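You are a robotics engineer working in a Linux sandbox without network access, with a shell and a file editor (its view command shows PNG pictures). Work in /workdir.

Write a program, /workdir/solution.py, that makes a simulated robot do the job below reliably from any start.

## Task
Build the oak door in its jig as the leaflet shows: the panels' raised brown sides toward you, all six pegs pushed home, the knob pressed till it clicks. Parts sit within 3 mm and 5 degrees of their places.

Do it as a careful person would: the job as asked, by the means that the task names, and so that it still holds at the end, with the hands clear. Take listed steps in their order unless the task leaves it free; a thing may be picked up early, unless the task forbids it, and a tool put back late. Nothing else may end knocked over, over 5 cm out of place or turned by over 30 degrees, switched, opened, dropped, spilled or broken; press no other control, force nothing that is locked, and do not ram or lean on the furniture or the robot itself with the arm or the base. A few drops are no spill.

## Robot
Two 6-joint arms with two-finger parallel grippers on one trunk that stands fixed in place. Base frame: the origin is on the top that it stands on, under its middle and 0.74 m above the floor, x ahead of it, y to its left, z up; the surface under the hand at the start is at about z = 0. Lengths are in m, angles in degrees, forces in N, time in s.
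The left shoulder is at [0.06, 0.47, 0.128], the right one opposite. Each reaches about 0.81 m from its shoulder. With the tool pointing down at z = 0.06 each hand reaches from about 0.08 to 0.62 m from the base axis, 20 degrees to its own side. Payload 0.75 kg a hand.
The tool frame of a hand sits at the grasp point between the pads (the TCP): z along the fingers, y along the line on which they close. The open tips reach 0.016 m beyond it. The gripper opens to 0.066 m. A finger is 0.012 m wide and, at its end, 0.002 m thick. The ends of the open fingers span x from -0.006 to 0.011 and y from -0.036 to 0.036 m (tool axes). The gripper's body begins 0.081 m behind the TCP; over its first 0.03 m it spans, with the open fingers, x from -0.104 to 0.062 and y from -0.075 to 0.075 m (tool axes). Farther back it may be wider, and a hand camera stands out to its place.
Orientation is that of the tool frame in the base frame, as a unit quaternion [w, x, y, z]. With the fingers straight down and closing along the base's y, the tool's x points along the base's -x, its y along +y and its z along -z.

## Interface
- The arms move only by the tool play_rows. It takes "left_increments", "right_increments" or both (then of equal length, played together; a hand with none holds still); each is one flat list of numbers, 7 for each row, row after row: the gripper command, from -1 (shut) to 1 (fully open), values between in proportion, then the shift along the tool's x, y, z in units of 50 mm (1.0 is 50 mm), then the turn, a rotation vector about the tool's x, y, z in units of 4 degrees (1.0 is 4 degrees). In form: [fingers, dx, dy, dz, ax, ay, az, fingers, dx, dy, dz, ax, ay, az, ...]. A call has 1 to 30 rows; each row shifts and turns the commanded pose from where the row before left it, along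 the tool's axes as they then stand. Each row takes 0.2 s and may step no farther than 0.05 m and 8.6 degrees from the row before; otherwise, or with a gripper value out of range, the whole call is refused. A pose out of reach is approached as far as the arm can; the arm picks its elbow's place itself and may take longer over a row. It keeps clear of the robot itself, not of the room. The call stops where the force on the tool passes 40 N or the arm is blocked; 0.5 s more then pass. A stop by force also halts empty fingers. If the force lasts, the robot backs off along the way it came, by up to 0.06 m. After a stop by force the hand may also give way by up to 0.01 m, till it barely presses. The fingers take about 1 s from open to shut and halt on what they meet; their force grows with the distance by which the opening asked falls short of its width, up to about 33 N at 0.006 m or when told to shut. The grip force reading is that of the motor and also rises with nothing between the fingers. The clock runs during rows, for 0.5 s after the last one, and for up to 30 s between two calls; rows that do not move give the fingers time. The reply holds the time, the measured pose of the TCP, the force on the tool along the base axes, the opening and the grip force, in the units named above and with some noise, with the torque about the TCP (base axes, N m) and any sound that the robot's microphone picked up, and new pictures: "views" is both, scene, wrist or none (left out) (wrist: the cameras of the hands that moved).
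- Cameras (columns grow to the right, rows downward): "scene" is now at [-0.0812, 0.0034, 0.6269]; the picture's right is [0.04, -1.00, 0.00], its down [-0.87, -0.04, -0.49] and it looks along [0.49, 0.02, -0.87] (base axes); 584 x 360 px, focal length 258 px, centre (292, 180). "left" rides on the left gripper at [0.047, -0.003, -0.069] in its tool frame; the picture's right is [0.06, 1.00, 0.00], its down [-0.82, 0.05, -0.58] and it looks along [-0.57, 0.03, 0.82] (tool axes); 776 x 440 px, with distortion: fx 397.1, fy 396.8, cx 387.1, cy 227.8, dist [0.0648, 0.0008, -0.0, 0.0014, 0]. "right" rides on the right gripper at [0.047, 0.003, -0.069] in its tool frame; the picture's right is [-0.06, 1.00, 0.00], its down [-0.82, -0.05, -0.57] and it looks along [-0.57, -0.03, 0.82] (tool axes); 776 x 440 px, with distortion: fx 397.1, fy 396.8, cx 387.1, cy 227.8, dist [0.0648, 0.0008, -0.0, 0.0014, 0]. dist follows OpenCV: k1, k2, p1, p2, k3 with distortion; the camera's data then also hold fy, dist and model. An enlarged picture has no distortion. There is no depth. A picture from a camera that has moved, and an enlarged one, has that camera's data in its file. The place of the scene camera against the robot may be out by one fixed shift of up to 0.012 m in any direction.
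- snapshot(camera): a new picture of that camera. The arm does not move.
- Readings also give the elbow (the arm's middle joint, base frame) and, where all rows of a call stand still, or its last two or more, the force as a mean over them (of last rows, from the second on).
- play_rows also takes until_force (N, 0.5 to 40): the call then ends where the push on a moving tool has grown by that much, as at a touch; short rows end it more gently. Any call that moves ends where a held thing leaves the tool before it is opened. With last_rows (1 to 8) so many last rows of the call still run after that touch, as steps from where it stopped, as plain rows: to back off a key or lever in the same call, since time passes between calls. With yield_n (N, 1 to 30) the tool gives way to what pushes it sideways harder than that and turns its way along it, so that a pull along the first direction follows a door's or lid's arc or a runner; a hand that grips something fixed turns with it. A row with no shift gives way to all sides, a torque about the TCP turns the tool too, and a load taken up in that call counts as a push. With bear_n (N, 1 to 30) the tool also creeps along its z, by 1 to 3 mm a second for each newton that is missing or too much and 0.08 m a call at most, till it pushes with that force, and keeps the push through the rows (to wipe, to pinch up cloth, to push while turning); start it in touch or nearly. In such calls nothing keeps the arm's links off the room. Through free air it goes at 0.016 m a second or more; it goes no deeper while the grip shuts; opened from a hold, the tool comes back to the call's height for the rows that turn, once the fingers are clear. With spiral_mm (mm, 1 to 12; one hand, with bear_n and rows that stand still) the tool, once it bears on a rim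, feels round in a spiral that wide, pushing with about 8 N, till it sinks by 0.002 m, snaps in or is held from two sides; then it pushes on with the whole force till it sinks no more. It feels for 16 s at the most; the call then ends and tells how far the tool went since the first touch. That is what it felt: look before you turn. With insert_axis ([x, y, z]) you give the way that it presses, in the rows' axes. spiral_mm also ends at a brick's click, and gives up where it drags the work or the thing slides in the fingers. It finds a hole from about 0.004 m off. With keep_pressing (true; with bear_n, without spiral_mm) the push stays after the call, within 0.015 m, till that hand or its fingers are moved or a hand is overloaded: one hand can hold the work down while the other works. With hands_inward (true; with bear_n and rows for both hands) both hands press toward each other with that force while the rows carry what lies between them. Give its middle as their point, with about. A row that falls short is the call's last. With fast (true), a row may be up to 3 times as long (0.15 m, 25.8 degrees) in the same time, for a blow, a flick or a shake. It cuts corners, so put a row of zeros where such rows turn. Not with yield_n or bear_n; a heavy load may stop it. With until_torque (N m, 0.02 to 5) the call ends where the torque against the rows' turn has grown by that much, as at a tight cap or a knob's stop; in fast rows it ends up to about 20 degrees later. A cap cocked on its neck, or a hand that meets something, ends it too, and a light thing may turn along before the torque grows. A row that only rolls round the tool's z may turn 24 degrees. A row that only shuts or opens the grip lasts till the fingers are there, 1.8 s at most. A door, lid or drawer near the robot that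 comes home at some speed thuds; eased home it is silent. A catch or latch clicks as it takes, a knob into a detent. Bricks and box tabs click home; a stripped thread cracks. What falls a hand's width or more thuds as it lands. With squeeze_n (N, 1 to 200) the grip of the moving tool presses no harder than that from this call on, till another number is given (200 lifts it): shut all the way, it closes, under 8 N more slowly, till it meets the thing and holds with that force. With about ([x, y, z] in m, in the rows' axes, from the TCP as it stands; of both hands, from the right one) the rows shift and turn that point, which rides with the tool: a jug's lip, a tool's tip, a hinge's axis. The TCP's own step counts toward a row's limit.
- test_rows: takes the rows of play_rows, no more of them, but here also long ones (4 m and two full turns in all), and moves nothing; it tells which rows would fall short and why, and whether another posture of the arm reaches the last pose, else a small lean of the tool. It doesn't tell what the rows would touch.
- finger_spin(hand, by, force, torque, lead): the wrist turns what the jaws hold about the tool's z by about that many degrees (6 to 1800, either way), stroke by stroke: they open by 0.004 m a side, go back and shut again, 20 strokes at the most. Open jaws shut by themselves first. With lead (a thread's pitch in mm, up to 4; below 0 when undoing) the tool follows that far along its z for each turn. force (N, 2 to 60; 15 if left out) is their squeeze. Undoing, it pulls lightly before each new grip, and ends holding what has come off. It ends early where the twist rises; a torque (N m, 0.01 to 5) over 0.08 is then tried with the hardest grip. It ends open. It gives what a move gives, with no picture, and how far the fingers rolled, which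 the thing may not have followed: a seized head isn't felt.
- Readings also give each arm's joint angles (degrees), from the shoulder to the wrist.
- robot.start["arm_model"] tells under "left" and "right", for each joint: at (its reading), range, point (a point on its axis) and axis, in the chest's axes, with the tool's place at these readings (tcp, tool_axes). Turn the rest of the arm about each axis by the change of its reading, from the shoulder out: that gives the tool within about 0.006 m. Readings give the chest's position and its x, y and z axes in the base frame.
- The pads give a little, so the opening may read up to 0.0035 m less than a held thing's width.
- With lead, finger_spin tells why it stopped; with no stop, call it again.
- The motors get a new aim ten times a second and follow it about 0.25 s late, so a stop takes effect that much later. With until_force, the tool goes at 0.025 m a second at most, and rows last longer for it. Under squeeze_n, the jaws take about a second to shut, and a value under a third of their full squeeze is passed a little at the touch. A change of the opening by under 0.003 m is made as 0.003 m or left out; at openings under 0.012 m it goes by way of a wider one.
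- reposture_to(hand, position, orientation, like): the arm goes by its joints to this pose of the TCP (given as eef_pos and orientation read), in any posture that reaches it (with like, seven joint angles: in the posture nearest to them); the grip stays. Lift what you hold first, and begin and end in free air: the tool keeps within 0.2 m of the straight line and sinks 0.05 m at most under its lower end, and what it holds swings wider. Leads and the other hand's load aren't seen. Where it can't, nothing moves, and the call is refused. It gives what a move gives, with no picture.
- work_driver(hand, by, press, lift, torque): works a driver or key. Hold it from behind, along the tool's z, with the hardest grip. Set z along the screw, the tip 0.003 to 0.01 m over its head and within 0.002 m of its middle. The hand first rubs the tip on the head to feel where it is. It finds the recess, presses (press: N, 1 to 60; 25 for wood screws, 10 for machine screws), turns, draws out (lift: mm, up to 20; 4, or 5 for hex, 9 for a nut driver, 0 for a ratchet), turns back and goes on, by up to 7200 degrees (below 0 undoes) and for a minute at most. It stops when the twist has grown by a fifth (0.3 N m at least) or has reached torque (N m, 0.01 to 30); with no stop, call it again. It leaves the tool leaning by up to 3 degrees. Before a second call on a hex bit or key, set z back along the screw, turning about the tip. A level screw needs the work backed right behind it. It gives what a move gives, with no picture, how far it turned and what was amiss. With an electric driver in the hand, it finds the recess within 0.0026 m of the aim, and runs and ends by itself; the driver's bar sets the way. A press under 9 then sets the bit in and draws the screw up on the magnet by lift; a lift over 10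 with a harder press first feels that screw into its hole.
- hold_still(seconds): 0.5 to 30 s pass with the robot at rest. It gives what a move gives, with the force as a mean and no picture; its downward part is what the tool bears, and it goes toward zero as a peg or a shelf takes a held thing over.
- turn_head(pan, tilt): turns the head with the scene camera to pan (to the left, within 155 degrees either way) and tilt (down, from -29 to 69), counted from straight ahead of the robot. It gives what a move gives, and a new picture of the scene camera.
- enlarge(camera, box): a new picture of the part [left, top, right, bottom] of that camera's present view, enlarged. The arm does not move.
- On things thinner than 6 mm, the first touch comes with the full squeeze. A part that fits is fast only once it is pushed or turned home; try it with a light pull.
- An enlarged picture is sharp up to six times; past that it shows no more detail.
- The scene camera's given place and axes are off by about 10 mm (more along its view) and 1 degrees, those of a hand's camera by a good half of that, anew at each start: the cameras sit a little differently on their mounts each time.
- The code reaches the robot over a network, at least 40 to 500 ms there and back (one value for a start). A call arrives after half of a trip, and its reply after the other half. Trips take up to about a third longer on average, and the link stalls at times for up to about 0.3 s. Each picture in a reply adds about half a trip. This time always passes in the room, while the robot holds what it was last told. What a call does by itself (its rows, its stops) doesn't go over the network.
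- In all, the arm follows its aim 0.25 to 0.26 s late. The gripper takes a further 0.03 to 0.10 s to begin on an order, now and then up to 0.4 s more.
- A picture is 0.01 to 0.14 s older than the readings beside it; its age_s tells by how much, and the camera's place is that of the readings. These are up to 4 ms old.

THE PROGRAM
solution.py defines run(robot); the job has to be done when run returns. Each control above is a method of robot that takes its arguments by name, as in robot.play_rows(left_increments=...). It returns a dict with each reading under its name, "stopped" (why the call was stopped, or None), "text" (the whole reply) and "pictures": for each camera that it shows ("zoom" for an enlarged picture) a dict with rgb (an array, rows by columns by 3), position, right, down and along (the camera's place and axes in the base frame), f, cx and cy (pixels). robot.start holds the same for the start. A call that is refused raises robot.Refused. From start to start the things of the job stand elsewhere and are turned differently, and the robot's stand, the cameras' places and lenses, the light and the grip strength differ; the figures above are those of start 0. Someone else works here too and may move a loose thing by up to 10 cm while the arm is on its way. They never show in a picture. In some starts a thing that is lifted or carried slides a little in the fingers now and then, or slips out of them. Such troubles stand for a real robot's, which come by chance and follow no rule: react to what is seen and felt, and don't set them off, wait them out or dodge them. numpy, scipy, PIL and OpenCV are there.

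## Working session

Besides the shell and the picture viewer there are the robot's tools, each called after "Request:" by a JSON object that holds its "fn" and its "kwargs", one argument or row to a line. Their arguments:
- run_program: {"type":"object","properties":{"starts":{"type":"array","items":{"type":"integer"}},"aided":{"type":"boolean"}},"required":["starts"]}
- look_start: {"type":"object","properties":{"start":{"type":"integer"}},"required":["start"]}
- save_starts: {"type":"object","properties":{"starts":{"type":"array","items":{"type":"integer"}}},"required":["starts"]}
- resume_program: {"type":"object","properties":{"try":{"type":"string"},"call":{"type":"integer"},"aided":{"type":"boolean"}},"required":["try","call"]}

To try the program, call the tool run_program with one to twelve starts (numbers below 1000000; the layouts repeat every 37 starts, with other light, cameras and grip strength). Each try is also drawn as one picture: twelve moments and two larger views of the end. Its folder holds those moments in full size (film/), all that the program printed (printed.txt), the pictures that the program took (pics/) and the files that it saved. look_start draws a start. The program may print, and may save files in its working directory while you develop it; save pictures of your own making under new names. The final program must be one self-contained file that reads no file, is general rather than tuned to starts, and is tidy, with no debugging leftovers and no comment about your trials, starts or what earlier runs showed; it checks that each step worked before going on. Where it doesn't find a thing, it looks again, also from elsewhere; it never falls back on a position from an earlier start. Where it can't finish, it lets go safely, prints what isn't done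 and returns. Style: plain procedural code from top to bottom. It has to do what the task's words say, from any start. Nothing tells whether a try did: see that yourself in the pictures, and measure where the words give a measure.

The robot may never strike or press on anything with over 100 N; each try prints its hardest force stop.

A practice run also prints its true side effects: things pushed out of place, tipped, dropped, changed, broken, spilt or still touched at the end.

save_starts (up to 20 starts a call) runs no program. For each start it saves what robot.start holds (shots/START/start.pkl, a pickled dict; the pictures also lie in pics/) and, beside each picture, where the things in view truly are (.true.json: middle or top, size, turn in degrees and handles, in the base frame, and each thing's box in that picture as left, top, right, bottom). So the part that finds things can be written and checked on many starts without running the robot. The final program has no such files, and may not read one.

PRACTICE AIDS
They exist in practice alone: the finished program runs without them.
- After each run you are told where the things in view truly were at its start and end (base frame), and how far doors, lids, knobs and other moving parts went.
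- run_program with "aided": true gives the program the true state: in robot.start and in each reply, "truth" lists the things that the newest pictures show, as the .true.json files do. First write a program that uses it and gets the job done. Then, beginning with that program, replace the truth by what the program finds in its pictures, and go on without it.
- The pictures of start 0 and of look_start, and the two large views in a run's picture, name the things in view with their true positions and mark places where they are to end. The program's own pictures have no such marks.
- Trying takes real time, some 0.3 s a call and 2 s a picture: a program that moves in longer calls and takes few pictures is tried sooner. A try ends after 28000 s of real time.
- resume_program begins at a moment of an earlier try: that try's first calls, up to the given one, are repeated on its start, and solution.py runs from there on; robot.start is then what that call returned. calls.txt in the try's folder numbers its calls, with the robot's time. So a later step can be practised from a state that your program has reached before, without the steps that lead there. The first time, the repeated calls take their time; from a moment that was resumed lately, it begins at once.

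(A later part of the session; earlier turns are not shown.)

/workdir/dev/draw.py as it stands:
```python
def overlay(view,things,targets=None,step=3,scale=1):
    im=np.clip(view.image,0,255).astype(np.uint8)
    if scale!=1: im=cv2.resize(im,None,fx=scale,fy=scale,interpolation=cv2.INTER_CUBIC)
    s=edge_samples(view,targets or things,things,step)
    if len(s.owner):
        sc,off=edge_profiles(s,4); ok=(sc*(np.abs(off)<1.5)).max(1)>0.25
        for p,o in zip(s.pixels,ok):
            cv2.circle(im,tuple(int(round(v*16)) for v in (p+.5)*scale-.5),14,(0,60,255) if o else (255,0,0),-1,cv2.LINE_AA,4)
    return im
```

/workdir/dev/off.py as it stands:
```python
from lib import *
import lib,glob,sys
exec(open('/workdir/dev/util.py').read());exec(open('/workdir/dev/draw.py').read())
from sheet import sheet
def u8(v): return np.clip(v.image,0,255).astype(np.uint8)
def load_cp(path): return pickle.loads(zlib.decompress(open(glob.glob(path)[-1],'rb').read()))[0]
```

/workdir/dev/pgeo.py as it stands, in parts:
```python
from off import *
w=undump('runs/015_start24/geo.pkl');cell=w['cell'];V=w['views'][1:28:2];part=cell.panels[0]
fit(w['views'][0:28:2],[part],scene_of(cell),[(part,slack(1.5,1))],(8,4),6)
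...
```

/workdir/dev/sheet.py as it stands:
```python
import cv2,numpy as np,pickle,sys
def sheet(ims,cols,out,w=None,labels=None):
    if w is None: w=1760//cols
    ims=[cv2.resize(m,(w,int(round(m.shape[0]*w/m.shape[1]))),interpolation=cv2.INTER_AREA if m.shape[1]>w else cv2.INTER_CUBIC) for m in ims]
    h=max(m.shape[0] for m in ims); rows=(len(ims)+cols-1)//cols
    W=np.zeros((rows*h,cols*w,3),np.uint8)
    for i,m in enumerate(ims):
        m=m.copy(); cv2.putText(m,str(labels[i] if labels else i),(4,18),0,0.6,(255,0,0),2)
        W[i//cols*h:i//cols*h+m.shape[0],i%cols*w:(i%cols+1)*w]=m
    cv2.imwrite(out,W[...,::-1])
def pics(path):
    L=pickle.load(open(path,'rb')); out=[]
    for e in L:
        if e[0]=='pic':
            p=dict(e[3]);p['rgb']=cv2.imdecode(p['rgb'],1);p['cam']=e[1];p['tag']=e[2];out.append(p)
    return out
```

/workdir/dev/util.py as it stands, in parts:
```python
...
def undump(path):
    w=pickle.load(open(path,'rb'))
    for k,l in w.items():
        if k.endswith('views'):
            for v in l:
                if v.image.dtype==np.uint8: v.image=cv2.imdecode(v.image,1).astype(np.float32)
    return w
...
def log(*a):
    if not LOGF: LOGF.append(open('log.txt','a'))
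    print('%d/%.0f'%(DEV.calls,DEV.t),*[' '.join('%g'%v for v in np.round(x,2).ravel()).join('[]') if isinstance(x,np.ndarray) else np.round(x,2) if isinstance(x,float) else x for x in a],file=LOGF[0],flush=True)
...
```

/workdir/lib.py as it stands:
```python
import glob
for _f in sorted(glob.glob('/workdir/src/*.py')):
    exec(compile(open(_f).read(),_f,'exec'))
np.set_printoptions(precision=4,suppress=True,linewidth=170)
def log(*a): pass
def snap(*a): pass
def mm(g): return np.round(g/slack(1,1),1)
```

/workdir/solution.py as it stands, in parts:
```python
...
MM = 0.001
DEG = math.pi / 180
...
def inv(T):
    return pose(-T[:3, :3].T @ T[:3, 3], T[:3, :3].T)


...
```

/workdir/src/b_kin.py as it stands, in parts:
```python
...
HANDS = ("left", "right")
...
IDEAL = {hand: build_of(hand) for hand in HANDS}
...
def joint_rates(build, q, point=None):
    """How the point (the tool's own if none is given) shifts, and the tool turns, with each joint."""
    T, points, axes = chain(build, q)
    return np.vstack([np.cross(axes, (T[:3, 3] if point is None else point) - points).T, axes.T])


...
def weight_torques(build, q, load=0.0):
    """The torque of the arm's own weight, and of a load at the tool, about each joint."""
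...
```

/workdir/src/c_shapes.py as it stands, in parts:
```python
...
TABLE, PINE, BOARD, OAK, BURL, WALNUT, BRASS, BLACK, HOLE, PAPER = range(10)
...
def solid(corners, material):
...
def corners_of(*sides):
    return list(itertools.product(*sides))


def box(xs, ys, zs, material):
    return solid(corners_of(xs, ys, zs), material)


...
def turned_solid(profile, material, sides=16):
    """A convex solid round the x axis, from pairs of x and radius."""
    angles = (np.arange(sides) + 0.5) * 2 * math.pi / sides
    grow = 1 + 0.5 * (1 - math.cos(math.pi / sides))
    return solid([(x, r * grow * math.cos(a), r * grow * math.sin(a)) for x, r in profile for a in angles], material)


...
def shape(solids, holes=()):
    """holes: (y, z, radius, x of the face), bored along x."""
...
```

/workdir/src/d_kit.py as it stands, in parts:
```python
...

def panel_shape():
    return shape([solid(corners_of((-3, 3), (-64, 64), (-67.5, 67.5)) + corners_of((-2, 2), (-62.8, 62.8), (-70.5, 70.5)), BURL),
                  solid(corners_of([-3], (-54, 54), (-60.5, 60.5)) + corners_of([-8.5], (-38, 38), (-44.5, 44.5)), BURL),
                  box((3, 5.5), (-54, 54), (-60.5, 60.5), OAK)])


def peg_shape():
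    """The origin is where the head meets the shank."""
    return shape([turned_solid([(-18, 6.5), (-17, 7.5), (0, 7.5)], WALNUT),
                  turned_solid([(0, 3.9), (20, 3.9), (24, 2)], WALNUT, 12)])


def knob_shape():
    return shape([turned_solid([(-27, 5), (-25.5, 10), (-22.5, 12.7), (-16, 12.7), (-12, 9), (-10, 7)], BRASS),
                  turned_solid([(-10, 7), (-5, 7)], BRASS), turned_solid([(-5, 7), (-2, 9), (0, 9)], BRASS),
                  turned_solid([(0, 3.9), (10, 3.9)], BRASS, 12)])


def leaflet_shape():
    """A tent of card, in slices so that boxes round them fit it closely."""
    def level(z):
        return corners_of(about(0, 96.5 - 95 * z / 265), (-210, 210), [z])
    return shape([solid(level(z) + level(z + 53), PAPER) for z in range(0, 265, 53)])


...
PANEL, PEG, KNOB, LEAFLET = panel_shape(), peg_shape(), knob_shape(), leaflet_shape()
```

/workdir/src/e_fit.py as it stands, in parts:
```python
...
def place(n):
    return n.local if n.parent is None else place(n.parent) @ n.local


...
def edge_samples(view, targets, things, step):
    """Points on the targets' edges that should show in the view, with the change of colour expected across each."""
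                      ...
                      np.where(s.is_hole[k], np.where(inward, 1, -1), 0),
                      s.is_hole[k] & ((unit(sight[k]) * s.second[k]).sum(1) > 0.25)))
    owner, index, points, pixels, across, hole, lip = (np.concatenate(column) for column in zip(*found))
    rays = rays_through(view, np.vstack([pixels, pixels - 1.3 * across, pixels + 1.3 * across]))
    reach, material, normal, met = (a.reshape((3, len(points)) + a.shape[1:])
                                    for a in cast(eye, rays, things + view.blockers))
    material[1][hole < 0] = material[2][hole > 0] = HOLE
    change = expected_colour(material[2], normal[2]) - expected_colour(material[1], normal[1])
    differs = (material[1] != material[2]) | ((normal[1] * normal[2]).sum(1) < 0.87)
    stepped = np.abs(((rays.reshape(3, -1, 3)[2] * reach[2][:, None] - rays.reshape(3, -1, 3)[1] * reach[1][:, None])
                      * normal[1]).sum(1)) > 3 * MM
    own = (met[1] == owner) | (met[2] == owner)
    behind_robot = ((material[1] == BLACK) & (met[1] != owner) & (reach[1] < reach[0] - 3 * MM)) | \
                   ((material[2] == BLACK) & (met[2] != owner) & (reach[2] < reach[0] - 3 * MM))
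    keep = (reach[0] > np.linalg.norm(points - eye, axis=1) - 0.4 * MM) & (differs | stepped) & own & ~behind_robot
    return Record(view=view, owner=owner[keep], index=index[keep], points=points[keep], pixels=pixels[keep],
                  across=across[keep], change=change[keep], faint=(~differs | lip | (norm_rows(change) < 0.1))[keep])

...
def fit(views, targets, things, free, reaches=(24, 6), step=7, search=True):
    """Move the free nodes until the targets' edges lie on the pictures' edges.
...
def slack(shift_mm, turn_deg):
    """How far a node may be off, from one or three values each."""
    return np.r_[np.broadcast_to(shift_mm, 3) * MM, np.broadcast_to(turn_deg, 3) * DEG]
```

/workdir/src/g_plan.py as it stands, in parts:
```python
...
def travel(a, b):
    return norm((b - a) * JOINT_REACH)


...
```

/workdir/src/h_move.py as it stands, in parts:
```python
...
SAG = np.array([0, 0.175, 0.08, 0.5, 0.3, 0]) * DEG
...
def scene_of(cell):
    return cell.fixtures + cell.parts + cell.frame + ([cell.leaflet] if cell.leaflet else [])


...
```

View /workdir/v/a.png

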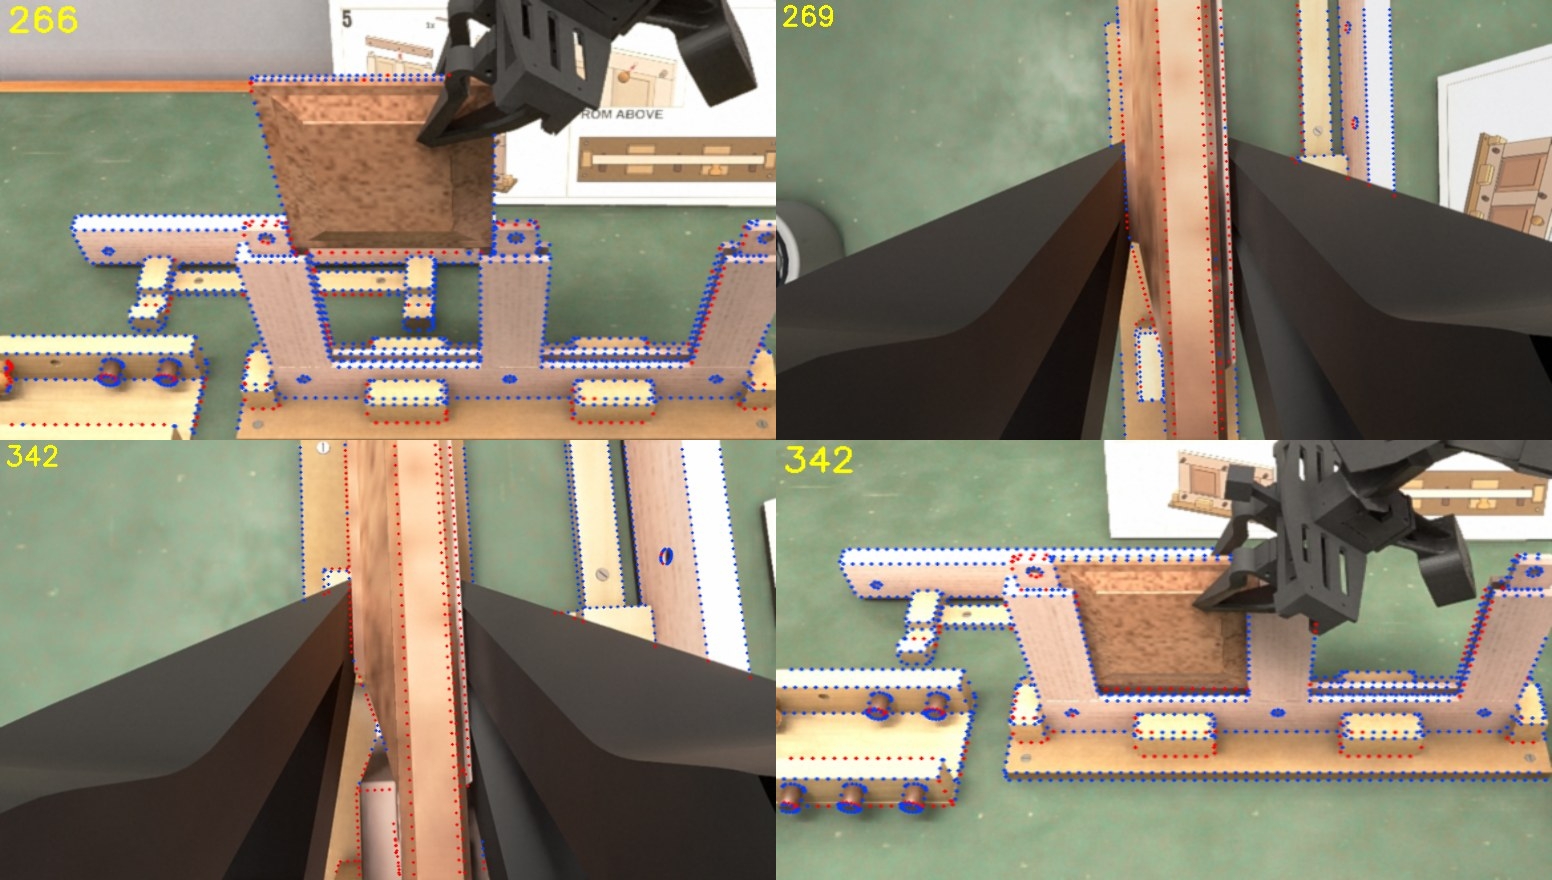

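```bash
cd /workdir && cat src/k_seek.py; sed -n '/^def new_part/,$p' src/j_survey.py
```

```text
# ---------------------------------------------------------------- seeking a part that lies anywhere
# Tints are given against the table's: least and most brightness, and the two colour differences.

HALF_TURNS = [pose(rotation=rot(axis * math.pi)) for axis in (EX, EY, EZ)]
TINTS = [(TABLE, -0.7, 0.3, 0, 0), (OAK, -0.35, 0.45, 0.27, -0.06), (OAK, 0.35, 0.9, 0.12, -0.13), (PINE, -0.3, 0.6, 0.26, 0.1),
         (PINE, 0.45, 0.8, 0.1, 0.08), (BOARD, -0.2, 0.4, 0.33, 0.16), (BURL, -0.25, 0.3, 0.43, 0.12),
         (WALNUT, -1.0, -0.25, 0.38, 0.1), (BRASS, -0.5, 0.5, 0.42, 0.33), (BLACK, -3, -0.6, 0.14, -0.09)]
WORK_LOW, WORK_HIGH = np.array([-0.06, -0.74, 0.0]), np.array([0.72, 0.74, 0.2])
LOOKS_LIKE = {"rail": (OAK,), "stile": (OAK,), "panel": (OAK, BURL, WALNUT, BOARD), "peg": (WALNUT, BURL), "knob": (BRASS,)}


def traces_in(view, things, kind):
    """Where the view shows the kind's colours, where the known things don't account for them, and the things' range."""
    width, height = view.size
    pixels = np.array(np.meshgrid(np.arange(1, width, 3), np.arange(1, height, 3))).transpose(1, 2, 0)
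    eye = place(view.camera)[:3, 3]
    rays = rays_through(view, pixels.reshape(-1, 2))
    reach, material, _, _ = cast(eye, rays, things + view.blockers)
    ground = eye + rays * reach[:, None]
    material = np.where(np.any((ground < WORK_LOW - 0.01) | (ground > WORK_HIGH + 0.2 * EZ), axis=1), PAPER, material)
    reach, material = (cv2.resize(a.reshape(pixels.shape[:2]).astype(np.float32), None, fx=3, fy=3,
                                  interpolation=cv2.INTER_NEAREST) for a in (reach, material))
    reach, material = (np.pad(a, ((0, 3), (0, 3)), "edge")[:height, :width] for a in (reach, material))
    logs = np.log(cv2.GaussianBlur(view.image, (0, 0), 1.0) + 6)
    tint = np.stack([logs.mean(2), logs[..., 0] - logs[..., 1], logs[..., 1] - logs[..., 2]], -1)
    green = (material == TABLE) & (tint[..., 1] < -0.02)
    tint -= np.median(tint[green], 0) if green.sum() > 500 else (4.87, -0.1, 0.16)
    misses = [(0.5 * (tint[..., 0] - np.clip(tint[..., 0], low, high))) ** 2 + (tint[..., 1] - u) ** 2 + (1.4 * (tint[..., 2] - v)) ** 2
              for _, low, high, u, v in TINTS]
    shown = np.isin(np.array([t[0] for t in TINTS])[np.argmin(misses, 0)], LOOKS_LIKE[kind]).astype(np.uint8)
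    shown = cv2.morphologyEx(shown, cv2.MORPH_OPEN, np.ones((3, 3), np.uint8))
    alike = np.isin(material, LOOKS_LIKE[kind] + (BLACK, PAPER) + (() if kind in ("rail", "stile") else (BOARD, BURL, BRASS)))
    fresh = shown & (1 - cv2.dilate(alike.astype(np.uint8), np.ones((9, 9), np.uint8)))
    closed = cv2.morphologyEx(shown, cv2.MORPH_CLOSE, np.ones((7, 7), np.uint8))
    return Record(view=view, fresh=fresh, reach=cv2.erode(reach, np.ones((5, 5), np.uint8)),
                  outside=cv2.distanceTransform(1 - closed, cv2.DIST_L2, 3))


def trace_values(traces, points):
    """For each point: how far the views put it outside the colours, how many show it fresh and how many show it at all."""
    against, fresh, shown = np.zeros((3, len(points)), np.float32)
    open_ones = np.arange(len(points))
    for t in traces:
        p = points[open_ones]
        pixels, depth = project(t.view, p)
        inside = np.flatnonzero(in_picture(t.view, pixels, depth))
        x, y = np.rint(pixels[inside]).astype(int).T
        seen = norm_rows(p[inside] - place(t.view.camera)[:3, 3]) < t.reach[y, x] + 0.006
        k, x, y = open_ones[inside[seen]], x[seen], y[seen]
        against[k] += np.minimum(t.outside[y, x] * depth[inside[seen]] / t.view.f / 0.015, 1) * 0.6
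        fresh[k] += t.fresh[y, x]
        shown[k] += 1
        open_ones = open_ones[against[open_ones] < 1]
    return np.minimum(against, 1), fresh * (against < 1), shown


def grid_points(low, high, step):
    axes = [np.arange(a + step / 2, b, step) for a, b in zip(low, high)]
    return np.stack(np.meshgrid(*axes, indexing="ij"), -1).reshape(-1, 3), np.array([len(a) for a in axes])


def lying_turns(part, random, count):
    """Random turns, half of them with one of the part's axes upright."""
    turns = Rotation.random(count, random_state=random).as_matrix()
    level = np.array([R for R in Rotation.create_group("O").as_matrix() if part.kind != "stile" or abs(R[2, 1]) < 0.5])
    spins = Rotation.from_rotvec(random.uniform(0, 2 * math.pi, (count // 2, 1)) * EZ).as_matrix()
    turns[:count // 2] = spins @ level[random.integers(len(level), size=count // 2)]
    return turns


def likely_poses(part, traces, things, low, high, count):
    """The distinct poses within the box at which the part best keeps inside the colours."""
    extent = part.shape.high - part.shape.low
    size = norm(extent)
    step = 0.004 if size > 0.1 else 0.002
    low, high = np.maximum(low - size / 2, WORK_LOW), np.minimum(high + size / 2, WORK_HIGH + 0.1 * EZ * (size > 0.3))
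    grid, sides = grid_points(low, high, step)
    against, fresh, _ = trace_values(traces, grid)
    cost = against + 0.3 * np.exp(-fresh / 1.5)
    near = np.flatnonzero(against < 1)
    for chunk in np.array_split(near, 1 + len(near) // 4000):
        cost[chunk] += np.clip(-box_gaps(boxes_of(things), grid[chunk], 0.004) / 0.006, 0, 1) if len(chunk) else 0
    seeds = grid[(cost < 0.3) & (fresh >= min(2, fresh.max()))]
    if len(seeds) < 10:
        return []
    cost = np.pad(cost.reshape(sides), 1, constant_values=1.3)
    random = np.random.default_rng(3)
    points = surface_points(part.shape, size / 12)
    points = points[random.permutation(len(points))[:70]]
    points = points - np.sign(points) * 0.7 * MM

    def costs(turns, middles):
        at = ((points @ turns.transpose(0, 2, 1) + middles[:, None] - low) / step + 1).astype(int).clip(0, sides + 1)
        return cost[at[..., 0], at[..., 1], at[..., 2]].mean(1)

    turns, middles = lying_turns(part, random, 12000), seeds[random.integers(len(seeds), size=12000)]
    middles[:3000, 2] = -(points @ turns[:3000].transpose(0, 2, 1))[..., 2].min(1) + MM
    best = costs(turns, middles)
    for kept, rounds, shake in ((2000, 8, 0.05), (700, 20, 0.025), (300, 40, 0.012)):
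        order = np.argsort(best)[:kept]
        turns, middles, best = turns[order], middles[order], best[order]
        for _ in range(rounds):
            spin = random.normal(size=(kept, 3)) * shake * np.where(extent == extent.max(), 8, 2)
            scale = random.uniform(0.2, 1.2, (kept, 1))
            tried = turns @ Rotation.from_rotvec(spin * scale).as_matrix(), middles + random.normal(size=(kept, 3)) * shake * size * scale
            now = costs(*tried)
            better = now < best
            turns[better], middles[better], best[better] = tried[0][better], tried[1][better], now[better]
    found = []
    for k in np.argsort(best):
        T = pose(middles[k], turns[k])
        if best[k] < 0.45 and len(found) < count and all(apart(part, T, U) > size / 18 for U, _ in found):
            found.append((T, best[k]))
    return found


def apart(part, A, B):
    """How far the corners of the part's box at one pose are from the nearest ones at the other."""
    corners = np.array(corners_of(*zip(part.shape.low, part.shape.high)))
    if part.kind in ("peg", "knob"):
        return norm_rows(apply(A, corners * EX) - apply(B, corners * EX)).max()
    return norm_rows(apply(A, corners)[:, None] - apply(B, corners)).min(1).max()


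def best_views(part, things, views, count):
    seen = [len(edge_samples(v, [part], things, 14).owner) for v in views]
    return [views[k] for k in np.argsort(seen)[::-1][:count] if seen[k] > 2]


def seek(cell, part, views, traces, low, high):
    """Put the part where the views best show it within the box. Gives that fit, or None."""
    others = [t for t in scene_of(cell) if t is not part]
    spread = np.where(part.shape.high - part.shape.low == (part.shape.high - part.shape.low).max(), 10, 3)
    if part.kind in ("peg", "knob"):
        spread = np.array([0, 8, 8])

    def tried_at(T):
        put(part, T)
        chosen = best_views(part, others + [part], views, 4)
        fit(chosen, [part], others + [part], [(part, slack(3, spread))], (14, 8), 9 if part.mass > 0.03 else 4)
        result = fit(chosen, [part], others + [part], [(part, slack(2, spread / 2))], (4,), 6 if part.mass > 0.03 else 3)
        against, fresh, _ = trace_values(traces, apply(place(part), part.skin * 0.9))
        result.pose, result.views = place(part), len(chosen)
        result.merit = (result.overall * min(1, result.total / (150 if part.mass > 0.03 else 50)) - against.mean()
                        - max(0, 0.6 - (fresh > 0).mean()))
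        return result

    before = place(part)
    results = [tried_at(T) for T, _ in likely_poses(part, traces, others, low, high, 7)]
    best = max(results, key=lambda r: r.merit, default=None)
    if best and part.kind in ("stile", "panel"):
        best = max([best] + [tried_at(best.pose @ S) for S in HALF_TURNS], key=lambda r: r.merit)
    put(part, best.pose if best else before)
    return best


def peaks(heap, least, count):
    """The places of the highest heaps in a map of the table, as indices."""
    found = []
    for _ in range(count):
        soft = cv2.GaussianBlur(heap, (0, 0), 2.5)
        i, j = np.unravel_index(soft.argmax(), soft.shape)
        if soft[i, j] > least:
            found.append((i, j))
        heap[max(0, i - 9):i + 10, max(0, j - 9):j + 10] = 0
    return found


def trace_spots(cell, part, traces):
    """Places near the table where fresh colour gathers, and places that no view shows; the largest first."""
    step = 0.008 if part.mass > 0.03 else 0.005
    grid, sides = grid_points(WORK_LOW, WORK_HIGH * (1, 1, 0.3), step)
    against, fresh, shown = (a.reshape(sides) for a in trace_values(traces, grid))
    floor = grid.reshape(*sides, 3)[:, :, 1]
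    boxes = boxes_of([t for t in scene_of(cell) if t is not part])
    vacant = np.array([box_gaps(boxes, row, 0.01) > 0.004 for row in floor])
    within = np.min([norm_rows(floor - arm.build.base[:3, 3]) for arm in cell.arms.values()], 0) < 0.62
    heap = ((against < 0.15) * np.minimum(fresh, 3)).max(2) * within
    hidden = (shown[:, :, 1] == 0) & vacant & within
    return ([floor[at] for at in peaks(heap.astype(np.float32), 0.12 if part.mass > 0.03 else 0.05, 6)],
            [floor[at] for at in peaks(hidden.astype(np.float32), 0.1, 30)])


def find_loose(cell, part, views, near=None):
    """Find the part anywhere, in these views and as many more as it takes; near is where it was last."""
    looked = []
    for _ in range(14):
        traces = [traces_in(v, [t for t in scene_of(cell) if t is not part], part.kind) for v in views]
        spots, hidden = trace_spots(cell, part, traces)
        if near is not None:
            spots.sort(key=lambda spot: norm((spot - near)[:2]) > 0.2)
            hidden.sort(key=lambda spot: norm((spot - near)[:2]))
        doubtful = []
        for spot in spots:
            result = seek(cell, part, views, traces, spot - 0.04, spot + (0.04, 0.04, 0.1))
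            log("seek", part.name, spot / MM, result and (result.pose[:3, 3] / MM).round(), result and (round(result.merit, 2), result.total, result.views))
            if result and result.merit > 0.62 and result.views >= 2:
                return True
            doubtful.append((result.merit if result else -1, len(doubtful), spot))
        put(part, pose((0, 0, -1)))
        doubtful = [d for d in sorted(doubtful, reverse=True) if sum(norm(d[2] - p) < 0.05 for p in looked) < 1 + (d[0] > 0.3)]
        hidden = [spot for spot in hidden if all(norm(spot - p) > 0.05 for p in looked)]
        places = [d[2] for d in doubtful if d[0] > 0.1] + hidden[:1] + [d[2] for d in doubtful]
        if not places:
            break
        looked.append(places[0])
        views += look_round(cell, places[0] + np.array(corners_of((-0.04, 0, 0.04), (-0.04, 0, 0.04), [0.002])), views, 2)
    return False


def groove_signs(cell, rail, views):
    """For each narrow side of the rail: how many samples of a groove's edges should show, and how many do."""
    trial = thing(rail.name, RAILS[-1, 1], place(rail))
    things = [t for t in scene_of(cell) if t is not rail] + [trial]
    counts = np.zeros((2, 2))
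    for view in views:
        samples = edge_samples(view, [trial], things, 4)
        if not len(samples.owner):
            continue
        own = trial.shape.points[samples.index]
        mirrored = project(view, apply(place(trial), own * (-1, 1, 1)))[0]
        wide = np.abs(((mirrored - samples.pixels) * samples.across).sum(1)) > 4.5
        lips = (np.abs(np.abs(own[:, 0]) - 3.8 * MM) < 1e-5) & (np.abs(own[:, 1]) > 22 * MM) & (np.abs(own[:, 2]) < 58 * MM) & wide
        samples.faint[:] = True
        score, offset = edge_profiles(samples, 4)
        support = (score * (np.abs(offset) < 1.6)).max(1) > 0.15
        for i, side in enumerate((-1, 1)):
            k = lips & (own[:, 1] * side > 0)
            counts[i] += k.sum(), support[k].sum()
    return counts


def read_grooves(cell, rails, views):
    """Give each rail its grooves, looking at the narrow sides that the views leave in doubt."""
    tried = []
    for _ in range(9):
        odds = []
        for rail in rails:
            count, shown = groove_signs(cell, rail, views).T
            odds.append(np.minimum(count, 60) / 60 * np.clip((shown / np.maximum(count, 1) - 0.55) / 0.25, -1, 1))
        doubles = 1 - sum(len(rail.grooves) == 2 for rail in cell.rails if all(rail is not r for r in rails))
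        cases = sorted(((sum(o[i] * (1 if side in grooves else -1) for o, grooves in zip(odds, case) for i, side in enumerate((-1, 1))), case)
                        for case in itertools.product(((-1,), (1,), (-1, 1)), repeat=len(rails))
                        if sum(len(grooves) == 2 for grooves in case) == doubles), reverse=True)
        for rail, grooves in zip(rails, cases[0][1]):
            rail.grooves, rail.shape = grooves, RAILS[grooves]
        log("grooves", np.array(odds).ravel(), cases[0])
        if len(cases) == 1 or cases[0][0] - cases[1][0] > 1.2:
            return True
        doubts = [(tried.count((k, side)) + abs(o[i]), k, side) for k, o in enumerate(odds) for i, side in enumerate((-1, 1))
                  if any((side in cases[0][1][k]) != (side in case[k]) for merit, case in cases if merit > cases[0][0] - 1.2)
                  and place(rails[k])[2, 1] * side > -0.5 and tried.count((k, side)) < 2]
        if not doubts:
            break
        _, k, side = min(doubts)
        tried.append((k, side))
        T = place(rails[k])
        for view in look_round(cell, apply(T, corners_of((-0.004, 0.004), [0.024 * side], np.linspace(-0.05, 0.05, 5))), views, 1, T[:3, 1] * side):
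            fit([view], [rails[k]], scene_of(cell), [(view.camera, slack(1, 0.2))], (14, 4))
            views.append(view)
    return False
def new_part(cell, kind, name, its_shape, mass, T):
    part = thing(name, its_shape, T)
    part.kind, part.mass, part.skin, part.steady, part.done = kind, mass, surface_points(its_shape), False, False
    part.grooves, part.lost = (), False
    cell.parts.append(part)
    return part


def fill_racks(cell):
    """Suppose each racked part in its rack; all are looked for before they are taken."""
    def at(x, y, z):
        return cell.kit.local @ pose((x, y, z))
    cell.lower = new_part(cell, "stile", "plain stile", PLAIN_STILE, 0.18, at(0.1, 0.19, 0.0305))
    cell.upper = new_part(cell, "stile", "knob stile", KNOB_STILE, 0.18, at(0.16, 0.19, 0.0305))
    cell.panels = [new_part(cell, "panel", "panel %d" % (i + 1), PANEL, 0.12, at(x, -0.33, 0.0795)) for i, x in enumerate((0.01, 0.085))]
    cell.pegs = [new_part(cell, "peg", "peg %d" % (i + 1), PEG, 0.004, at(x, y, 0.0297)) for i, (x, y) in enumerate(PEG_HOMES)]
    cell.knob = new_part(cell, "knob", "knob", KNOB, 0.01, at(0.015, 0.4025, 0.0297))
    cell.rails = []


def look_round(cell, points, before, count, facing=None):
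    """Hand pictures of a place from the sides that show most of its points and differ most from those seen before.

    With facing, they are close-ups of a face that is turned that way."""
    middle, views = points.mean(0), []
    ranges, room, lowest = ((0.24, 0.32), 0.05, 0.15) if facing is None else ((0.15, 0.3), 0.025, 0.07)
    for arm in sorted(cell.arms.values(), key=lambda arm: norm(arm.build.base[:3, 3] - middle)):
        if arm.load is not None or len(views) == count:
            continue
        if other_arm(cell, arm).load is None:
            park(cell, other_arm(cell, arm))
        arm.grip, choices = 1.0, []
        for q in look_postures(arm, space_for(cell, arm, opening=OPEN), [middle], ranges, 62 * DEG, 90, room, len(before)):
            T = forward(arm.build, q)
            eye = (T @ arm.camera.local)[:3, 3]
            shown = np.mean(cast(eye, unit(points - eye), scene_of(cell))[0] > norm_rows(points - eye) - 0.005)
            shown *= 1 if facing is None else 2 * unit(eye - middle) @ facing
            if T[2, 3] > lowest and shown > (0.1 if facing is None else 0.35):
                choices.append((q, unit(eye - middle), shown))
        while choices and len(views) < count:
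            seen = np.array([unit(place(v.camera)[:3, 3] - middle) for v in before + views])
            worth = [3 * shown + min(1.0, norm_rows(seen - side).min()) * 2 - 0.6 * travel(arm.q, q) for q, side, shown in choices]
            try:
                travel_to(cell, arm, choices.pop(int(np.argmax(worth)))[0])
            except Setback:
                continue
            view = look(cell, arm)
            views.append(frozen(view if facing is None else wrist_view(cell, arm, middle, 2.0)))
    return views
```

```bash
cd /workdir && ./py - <<'E'
from off import *
for run in sorted(glob.glob('runs/014_start*')):
  M=pickle.load(open(f'{run}/moves.pkl','rb'))
  for hand in HANDS:
    L=np.array([(l[1]+l[-1])/2 for c,h,q0,q,cm,w,m,l in M if h==hand and c<590])/DEG
    H=np.array([(l[1]-l[-1])/2 for c,h,q0,q,cm,w,m,l in M if h==hand and c<590])/DEG
    D=np.array([travel(q,cm[-1]-(l[1]+l[-1])/2+SAG*weight_torques(IDEAL[h],q,m)) for c,h,q0,q,cm,w,m,l in M if h==hand and c<590])
    print(run[-2:],hand[0],'mid',np.round(np.abs(L).max(0),1),'half',np.round(np.median(H,0),2),'dev',np.round(np.percentile(D,[50,90,99,100])/MM))
E
```

```text
14 l mid [0.4 0.4 0.2 0.4 0.2 0.4] half [0.07 0.72 0.38 0.17 0.15 0.03] dev [ 3.  9. 20. 21.]
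14 r mid [0.2 0.5 0.3 0.3 0.3 0.3] half [0.17 0.84 0.37 0.17 0.23 0.2 ] dev [ 3.  6. 10. 15.]
16 l mid [0.4 0.6 0.5 0.5 0.4 0.6] half [0.19 0.84 0.5  0.24 0.2  0.26] dev [ 4.  7. 11. 16.]
16 r mid [0.3 0.4 1.1 0.3 0.6 0.5] half [0.18 1.13 0.42 0.19 0.29 0.16] dev [ 4.  7. 12. 14.]
18 l mid [0.4 0.5 1.  0.4 0.7 0.6] half [0.14 1.08 0.51 0.28 0.2  0.27] dev [ 3.  7. 17. 22.]
18 r mid [0.4 0.5 0.9 0.5 0.5 0.5] half [0.17 0.82 0.37 0.19 0.22 0.19] dev [ 3.  6. 13. 16.]
24 l mid [0.4 0.3 0.8 0.2 0.3 0.4] half [0.12 0.99 0.34 0.11 0.27 0.1 ] dev [ 3.  8. 11. 18.]
24 r mid [0.4 0.3 1.2 0.3 0.6 0.3] half [0.09 0.94 0.4  0.19 0.19 0.15] dev [ 3.  6. 10. 11.]
```

```bash
cd /workdir && ./py - <<'E'
from off import *
import re
for run in ('014_start18','014_start16'):
  M={m[0]:m for m in pickle.load(open(f'runs/{run}/moves.pkl','rb'))}
  for l in open(f'runs/{run}/log.txt'):
    if ' push 6' in l or ' push 15' in l:
        c,h,q0,q,cm,w,m,lead=M[int(l.split('/')[0])]
        print(c,'d',np.round((cm[-1]-(lead[1]+lead[-1])/2-q+SAG*weight_torques(IDEAL[h],q))/DEG,2),'tau',np.round(-joint_rates(IDEAL[h],q).T@w,2),'F',np.round(w[:3]))
E
```

```text
505 d [ 0.6   0.05 -0.31  0.32 -0.01  0.16] tau [3.05 0.97 0.8  0.06 0.24 0.  ] F [-6. -2.  2.]
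508 d [ 1.64  0.21 -0.44  0.99 -0.74  0.  ] tau [ 4.73  0.7  -1.24  1.34 -0.85  0.04] F [-13.   6.   2.]
542 d [-0.08 -0.07 -0.    0.15  0.06 -0.48] tau [ 0.25 -0.48 -0.61  0.22 -0.05  0.02] F [-1.  0. -2.]
545 d [ 1.04  0.45 -0.12  1.63 -0.97 -0.37] tau [ 3.75  2.6  -1.63  2.12 -2.52  0.14] F [-16.   7.   4.]
581 d [-0.04  0.27 -0.28  0.2  -0.04 -0.62] tau [ 0.1  -0.34 -0.27  0.09 -0.05 -0.02] F [-0.  0. -1.]
584 d [ 0.98  0.3  -0.05  1.01 -0.8   0.36] tau [ 3.02  2.39 -0.85  1.1  -1.9   0.09] F [-10.   8.   3.]
648 d [ 0.26  0.03 -0.41  0.46 -0.36  0.21] tau [ 0.71  0.15 -2.97  0.94 -1.92  0.04] F [-10.   4.  -2.]
651 d [ 0.42  0.23 -0.47  0.56 -0.81 -0.01] tau [ 1.48  1.94 -0.97  0.98 -1.97 -0.01] F [-11.   2.   5.]
```

```bash
cd /workdir && python3 - <<'E'
import re
s=open('src/d_kit.py').read()
a=s.index('def panel_shape');b=s.index('def leaflet_shape')
s=s[:a]+'''def panel_shape():
    return shape([solid(corners_of((-3.2, 3.2), (-64, 64), (-67.5, 67.5)) + corners_of((-2, 2), (-62.7, 62.7), (-70.5, 70.5)), BURL),
                  solid(corners_of([-3.2], (-54.5, 54.5), (-61, 61)) + corners_of([-7.5], (-38.5, 38.5), (-45, 45)), BURL),
                  box((-9, -7.5), (-38.3, 38.3), (-44.8, 44.8), BURL), box((3.2, 5.1), (-54, 54), (-60.4, 60.4), OAK)])


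def peg_shape():
    """The origin is where the head meets the shank."""
    return shape([turned_solid([(-18, 5.8), (-16.7, 7.1), (-15.5, 7.5), (0, 7.5)], WALNUT),
                  turned_solid([(0, 3.9), (20, 3.9), (24, 2)], WALNUT, 16)])


def knob_shape():
    return shape([turned_solid([(-27, 4), (-26.3, 8), (-25, 10.7), (-23.5, 12.2), (-21.5, 12.9), (-16.5, 12.9), (-14.5, 11.6), (-10, 6.7)], BRASS),
                  turned_solid([(-10, 6.7), (-6, 6.7)], BRASS), turned_solid([(-6, 6.7), (-1.5, 8.6), (0, 8.6)], BRASS),
                  turned_solid([(0, 3.9), (10, 3.9)], BRASS)])


'''+s[b:]
open('src/d_kit.py','w').write(s)
E
cat > /tmp/k.py <<'E'
from off import *
w=undump('runs/015_start24/geo.pkl');cell=w['cell'];V=w['views'];cell.knob.shape=KNOB
for p in cell.pegs: p.shape=PEG
ims=[]
for part,ks in ((cell.knob,(39,41,43,45)),(cell.pegs[0],(29,37))):
  vs=[V[k] for k in ks]
  r=fit(vs,[part],scene_of(cell),[(part,slack(1.5,(0,4,4)))]+[(v.camera,slack(0.3,0.05)) for v in vs],(20,8,4),6);print(r.overall,np.round(inv(cell.kit.local)@place(part),4)[:3,[0,3]].T)
  for v in vs:
    im=u8(v).copy();s=edge_samples(v,[part],scene_of(cell),4)
    for q in s.pixels: cv2.circle(im,tuple(int(round(u*16)) for u in q),14,(0,255,255),-1,cv2.LINE_AA,4)
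    c=np.clip(s.pixels.mean(0).astype(int),170,v.size-170);ims.append(im[c[1]-170:c[1]+170,c[0]-170:c[0]+170])
cv2.imwrite('v/a.png',np.vstack([np.hstack(ims[:3]),np.hstack(ims[3:])])[...,::-1])
E
./py /tmp/k.py
```

```text
0.332089552238806 [[ 0.9981 -0.0037  0.0619]
 [ 0.0149  0.4023  0.0297]]
0.808 [[ 0.999   0.0028  0.0455]
 [-0.0757  0.2679  0.0298]]
```

View /workdir/v/a.png

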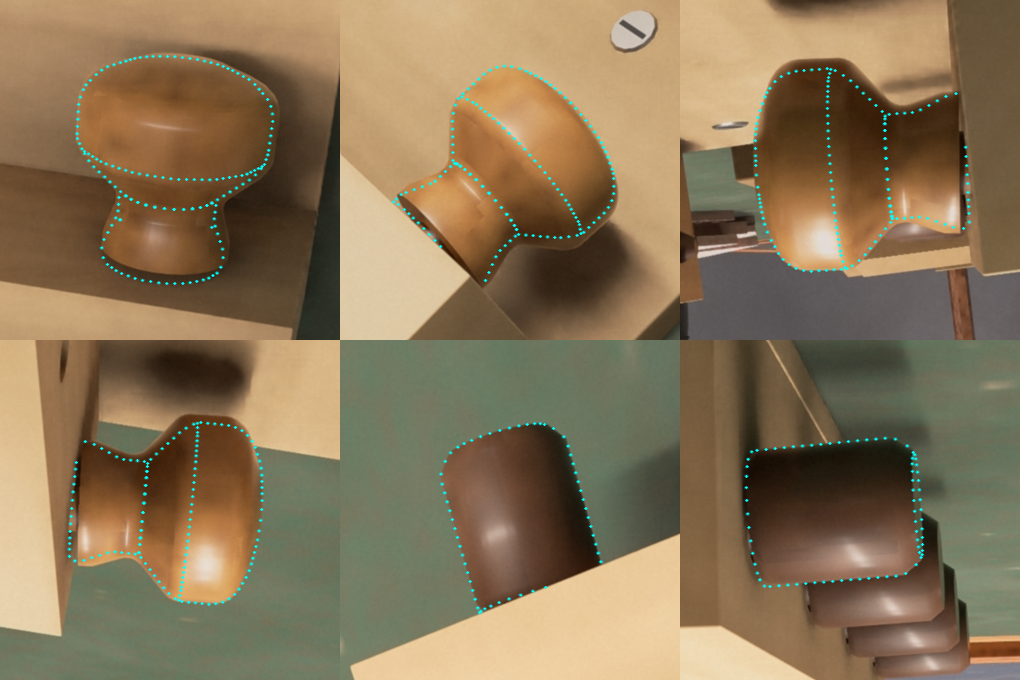

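```bash
cd /workdir && python3 - <<'E'
s=open('src/d_kit.py').read()
a=s.index('def knob_shape');b=s.index('def leaflet_shape')
s=s[:a]+'''def knob_shape():
    head = [(-26, 3), (-25.4, 7.5), (-24.2, 10.8), (-22.6, 12.5), (-20.8, 13.1), (-14.8, 13.1), (-8.8, 7.3)]
    return shape([turned_solid(head, BRASS), turned_solid([(-8.8, 7.3), (-6, 7.3)], BRASS),
                  turned_solid([(-6, 7.3), (-1, 9), (0, 9)], BRASS), turned_solid([(0, 3.9), (11, 3.9)], BRASS)])


'''+s[b:]
open('src/d_kit.py','w').write(s)
s=open('src/e_fit.py').read()
s=s.replace('''    differs = (material[1] != material[2]) | ((normal[1] * normal[2]).sum(1) < 0.87)
''','''    crease = np.where(np.isin(material[1], (WALNUT, BRASS)), 0.45, 0.87)
    differs = (material[1] != material[2]) | ((normal[1] * normal[2]).sum(1) < crease)
''')
open('src/e_fit.py','w').write(s)
E
./py /tmp/k.py; cat lib.py | head; sed -n '1,/^def new_part/p' src/j_survey.py
```

```text
0.5876010781671159 [[0.9957 0.0083 0.0919]
 [0.014  0.4024 0.0298]]
0.7657657657657657 [[ 0.9992 -0.0076  0.0398]
 [-0.0754  0.2678  0.0298]]
import glob
for _f in sorted(glob.glob('/workdir/src/*.py')):
    exec(compile(open(_f).read(),_f,'exec'))
np.set_printoptions(precision=4,suppress=True,linewidth=170)
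def log(*a): pass
def snap(*a): pass
def mm(g): return np.round(g/slack(1,1),1)


# ---------------------------------------------------------------- finding the kit and the leaflet

def draw_back(cell, arm):
    """From the start, draw the hand up and in before it swings aside."""
    follow(cell, arm, [np.r_[arm.q[0], PARK[arm.hand][1:]], PARK[arm.hand]])
    command_afresh(cell, arm)


def values_at(view, picture, points):
    pixels, depth = project(view, points)
    at = np.clip(np.rint(pixels), 0, view.size - 1).astype(int)
    return picture[at[..., 1], at[..., 0]] * in_picture(view, pixels, depth, 0)


def best_spot(view, picture, inside, outside, xs, ys, turns):
    """The pose on the table at which the inside points lie on high values of the picture and the others on low ones."""
    shifts = np.array(corners_of(xs, ys, [0]))
    weights = np.r_[np.full(len(inside), 1 / len(inside)), np.full(len(outside), -1 / len(outside))]
    scores = np.array([values_at(view, picture, np.vstack([inside, outside]) @ rot_z(turn).T + shifts[:, None]) @ weights
                       for turn in turns])
    turn, shift = np.unravel_index(scores.argmax(), scores.shape)
    return pose(shifts[shift], rot_z(turns[turn])), scores.max()


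def table_views(cell):
    """Enlarged head pictures that together cover the table."""
    whole = Record(camera=cell.head, f=cell.robot.start["pictures"]["scene"]["f"], centre=np.zeros(2))
    size = np.array(cell.robot.start["pictures"]["scene"]["rgb"].shape[1::-1])
    rays = rays_through(whole, np.array(corners_of((-0.29, 0, 0.29), (-0.13, 0.19))) * size)
    return [head_view(cell, place(cell.head)[:3, 3] + ray, 2.9) for ray in rays]


def find_kit(cell, overview):
    cell.kit = node(pose((0.3, 0, 0)))
    cell.fixtures = [thing(name, s, pose(at), cell.kit) for name, (s, at) in FIXTURES.items()]
    cell.jig = cell.fixtures[0]
    eye = place(cell.head)[:3, 3]
    rays = unit(apply(cell.kit.local, corners_of(np.arange(-0.13, 0.14, 0.012), np.arange(-0.48, 0.48, 0.012), [0])) - eye)
    reach, _, _, owner = cast(eye, rays, cell.fixtures)
    points = apply(inv(cell.kit.local), eye + rays * reach[:, None])
    logs = np.log(overview.image + 14)
    yellow = np.clip((logs[..., 0] + logs[..., 1]) / 2 - logs[..., 2] + 0.5 * (logs[..., 0] - logs[..., 1]), 0, None)
    yellow = np.clip(yellow - np.median(yellow), 0, 0.3)
    cell.kit.local, _ = best_spot(overview, yellow, points[owner >= 0][::2], points[owner < 0][::2],
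                                  np.arange(0.15, 0.5, 0.008), np.arange(-0.3, 0.3, 0.008), np.arange(-9, 10, 3) * DEG)
    views = table_views(cell)
    free = [(cell.kit, slack((8, 8, 0), (0, 0, 1.5)))]
    fit(views, cell.fixtures, cell.fixtures, free, (30,), 8)
    result = fit(views, cell.fixtures, cell.fixtures, free + [(cell.head, slack((6, 6, 14), 0.7))], (24, 10, 4), 6)
    return result.overall > 0.4, views


def find_leaflet(cell, overview, views):
    bright = np.clip((overview.image.min(2) - np.median(overview.image.min(2))) / 60, 0, 1)
    up, along = np.meshgrid(np.linspace(0.02, 0.6, 8), np.linspace(-0.2, 0.2, 21))
    inside = np.column_stack([-0.0965 + 0.095 * up.ravel(), along.ravel(), 0.265 * up.ravel()])
    outside = np.vstack([inside[up.ravel() < 0.2] * (1, 1, 0) - (0.03, 0, 0),
                         inside[along.ravel() > 0.16] + (0, 0.04, 0), inside[along.ravel() < -0.16] - (0, 0.04, 0)])
    T, _ = best_spot(overview, bright, inside, outside, np.arange(0.5, 0.8, 0.008), np.arange(-0.5, 0.5, 0.008),
                     np.arange(-12, 13, 3) * DEG)
    cell.leaflet = thing("leaflet", LEAFLET, T)
    return fit([overview] + views, [cell.leaflet], scene_of(cell), [(cell.leaflet, slack((8, 8, 0), (0, 0, 2)))], (20, 5))


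def new_part(cell, kind, name, its_shape, mass, T):
```

```bash
cd /workdir && cat > dev/jstat.py <<'E'
from off import *
rows=[]
for run in sorted(glob.glob(sys.argv[1])):
  M=pickle.load(open(f'{run}/moves.pkl','rb'));last={}
  for c,h,q0,q,cm,w,m,l in M:
    t=cm[-1]-(l[1]+l[-1])/2+SAG*weight_torques(IDEAL[h],q,m)
    if c<590 and travel(q,t)<0.02: rows.append(np.r_[(t-q0)/DEG,(q-t)/DEG,(q-q0)/DEG,(l[1]-l[-1])/2/DEG,weight_torques(IDEAL[h],q,m)])
R=np.array(rows).reshape(-1,5,6)
for j in range(6):
    d,e,mv=R[:,0,j],R[:,1,j],R[:,2,j];out=[]
    for lo,hi in ((0,.02),(.03,.1),(.1,.25),(.25,.6),(.6,2),(2,200)):
        k=(np.abs(d)>=lo)&(np.abs(d)<hi);s=e[k]*np.where(lo>0,np.sign(d[k]),1)
        out.append('%4d %+.2f±%.2f st%2.0f|'%(k.sum(),np.median(s),np.std(s),100*np.mean(np.abs(mv[k])<0.02)))
    print(j,*out)
E
./py dev/jstat.py 'runs/014_start*'
```

```text
0  253 +0.00±0.06 st49|  180 -0.04±0.08 st31|  187 -0.05±0.13 st18|  102 +0.01±0.14 st 1|  102 -0.00±0.27 st 1|  200 -0.00±0.20 st 0|
1  238 -0.01±0.12 st38|   46 -0.02±0.19 st22|   97 -0.05±0.19 st19|  247 -0.09±0.22 st 7|  182 -0.07±0.30 st 1|  241 -0.07±0.28 st 0|
2   92 -0.01±0.13 st37|   49 -0.05±0.16 st33|  121 -0.03±0.18 st 7|  225 -0.01±0.21 st 1|  253 +0.01±0.31 st 0|  309 -0.03±0.24 st 0|
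3   56 -0.00±0.26 st39|  138 -0.01±0.19 st14|  236 +0.03±0.18 st 7|  243 +0.04±0.23 st 2|  137 -0.01±0.27 st 0|  221 -0.03±0.15 st 0|
4   40 +0.00±0.17 st42|   57 -0.03±0.17 st25|  142 +0.00±0.17 st 2|  201 +0.05±0.20 st 2|  256 +0.05±0.34 st 0|  347 -0.01±0.17 st 0|
5   60 +0.02±0.20 st47|   72 +0.01±0.16 st26|  173 +0.06±0.21 st 5|  253 +0.05±0.21 st 2|  254 +0.03±0.24 st 0|  226 -0.01±0.23 st 0|
```

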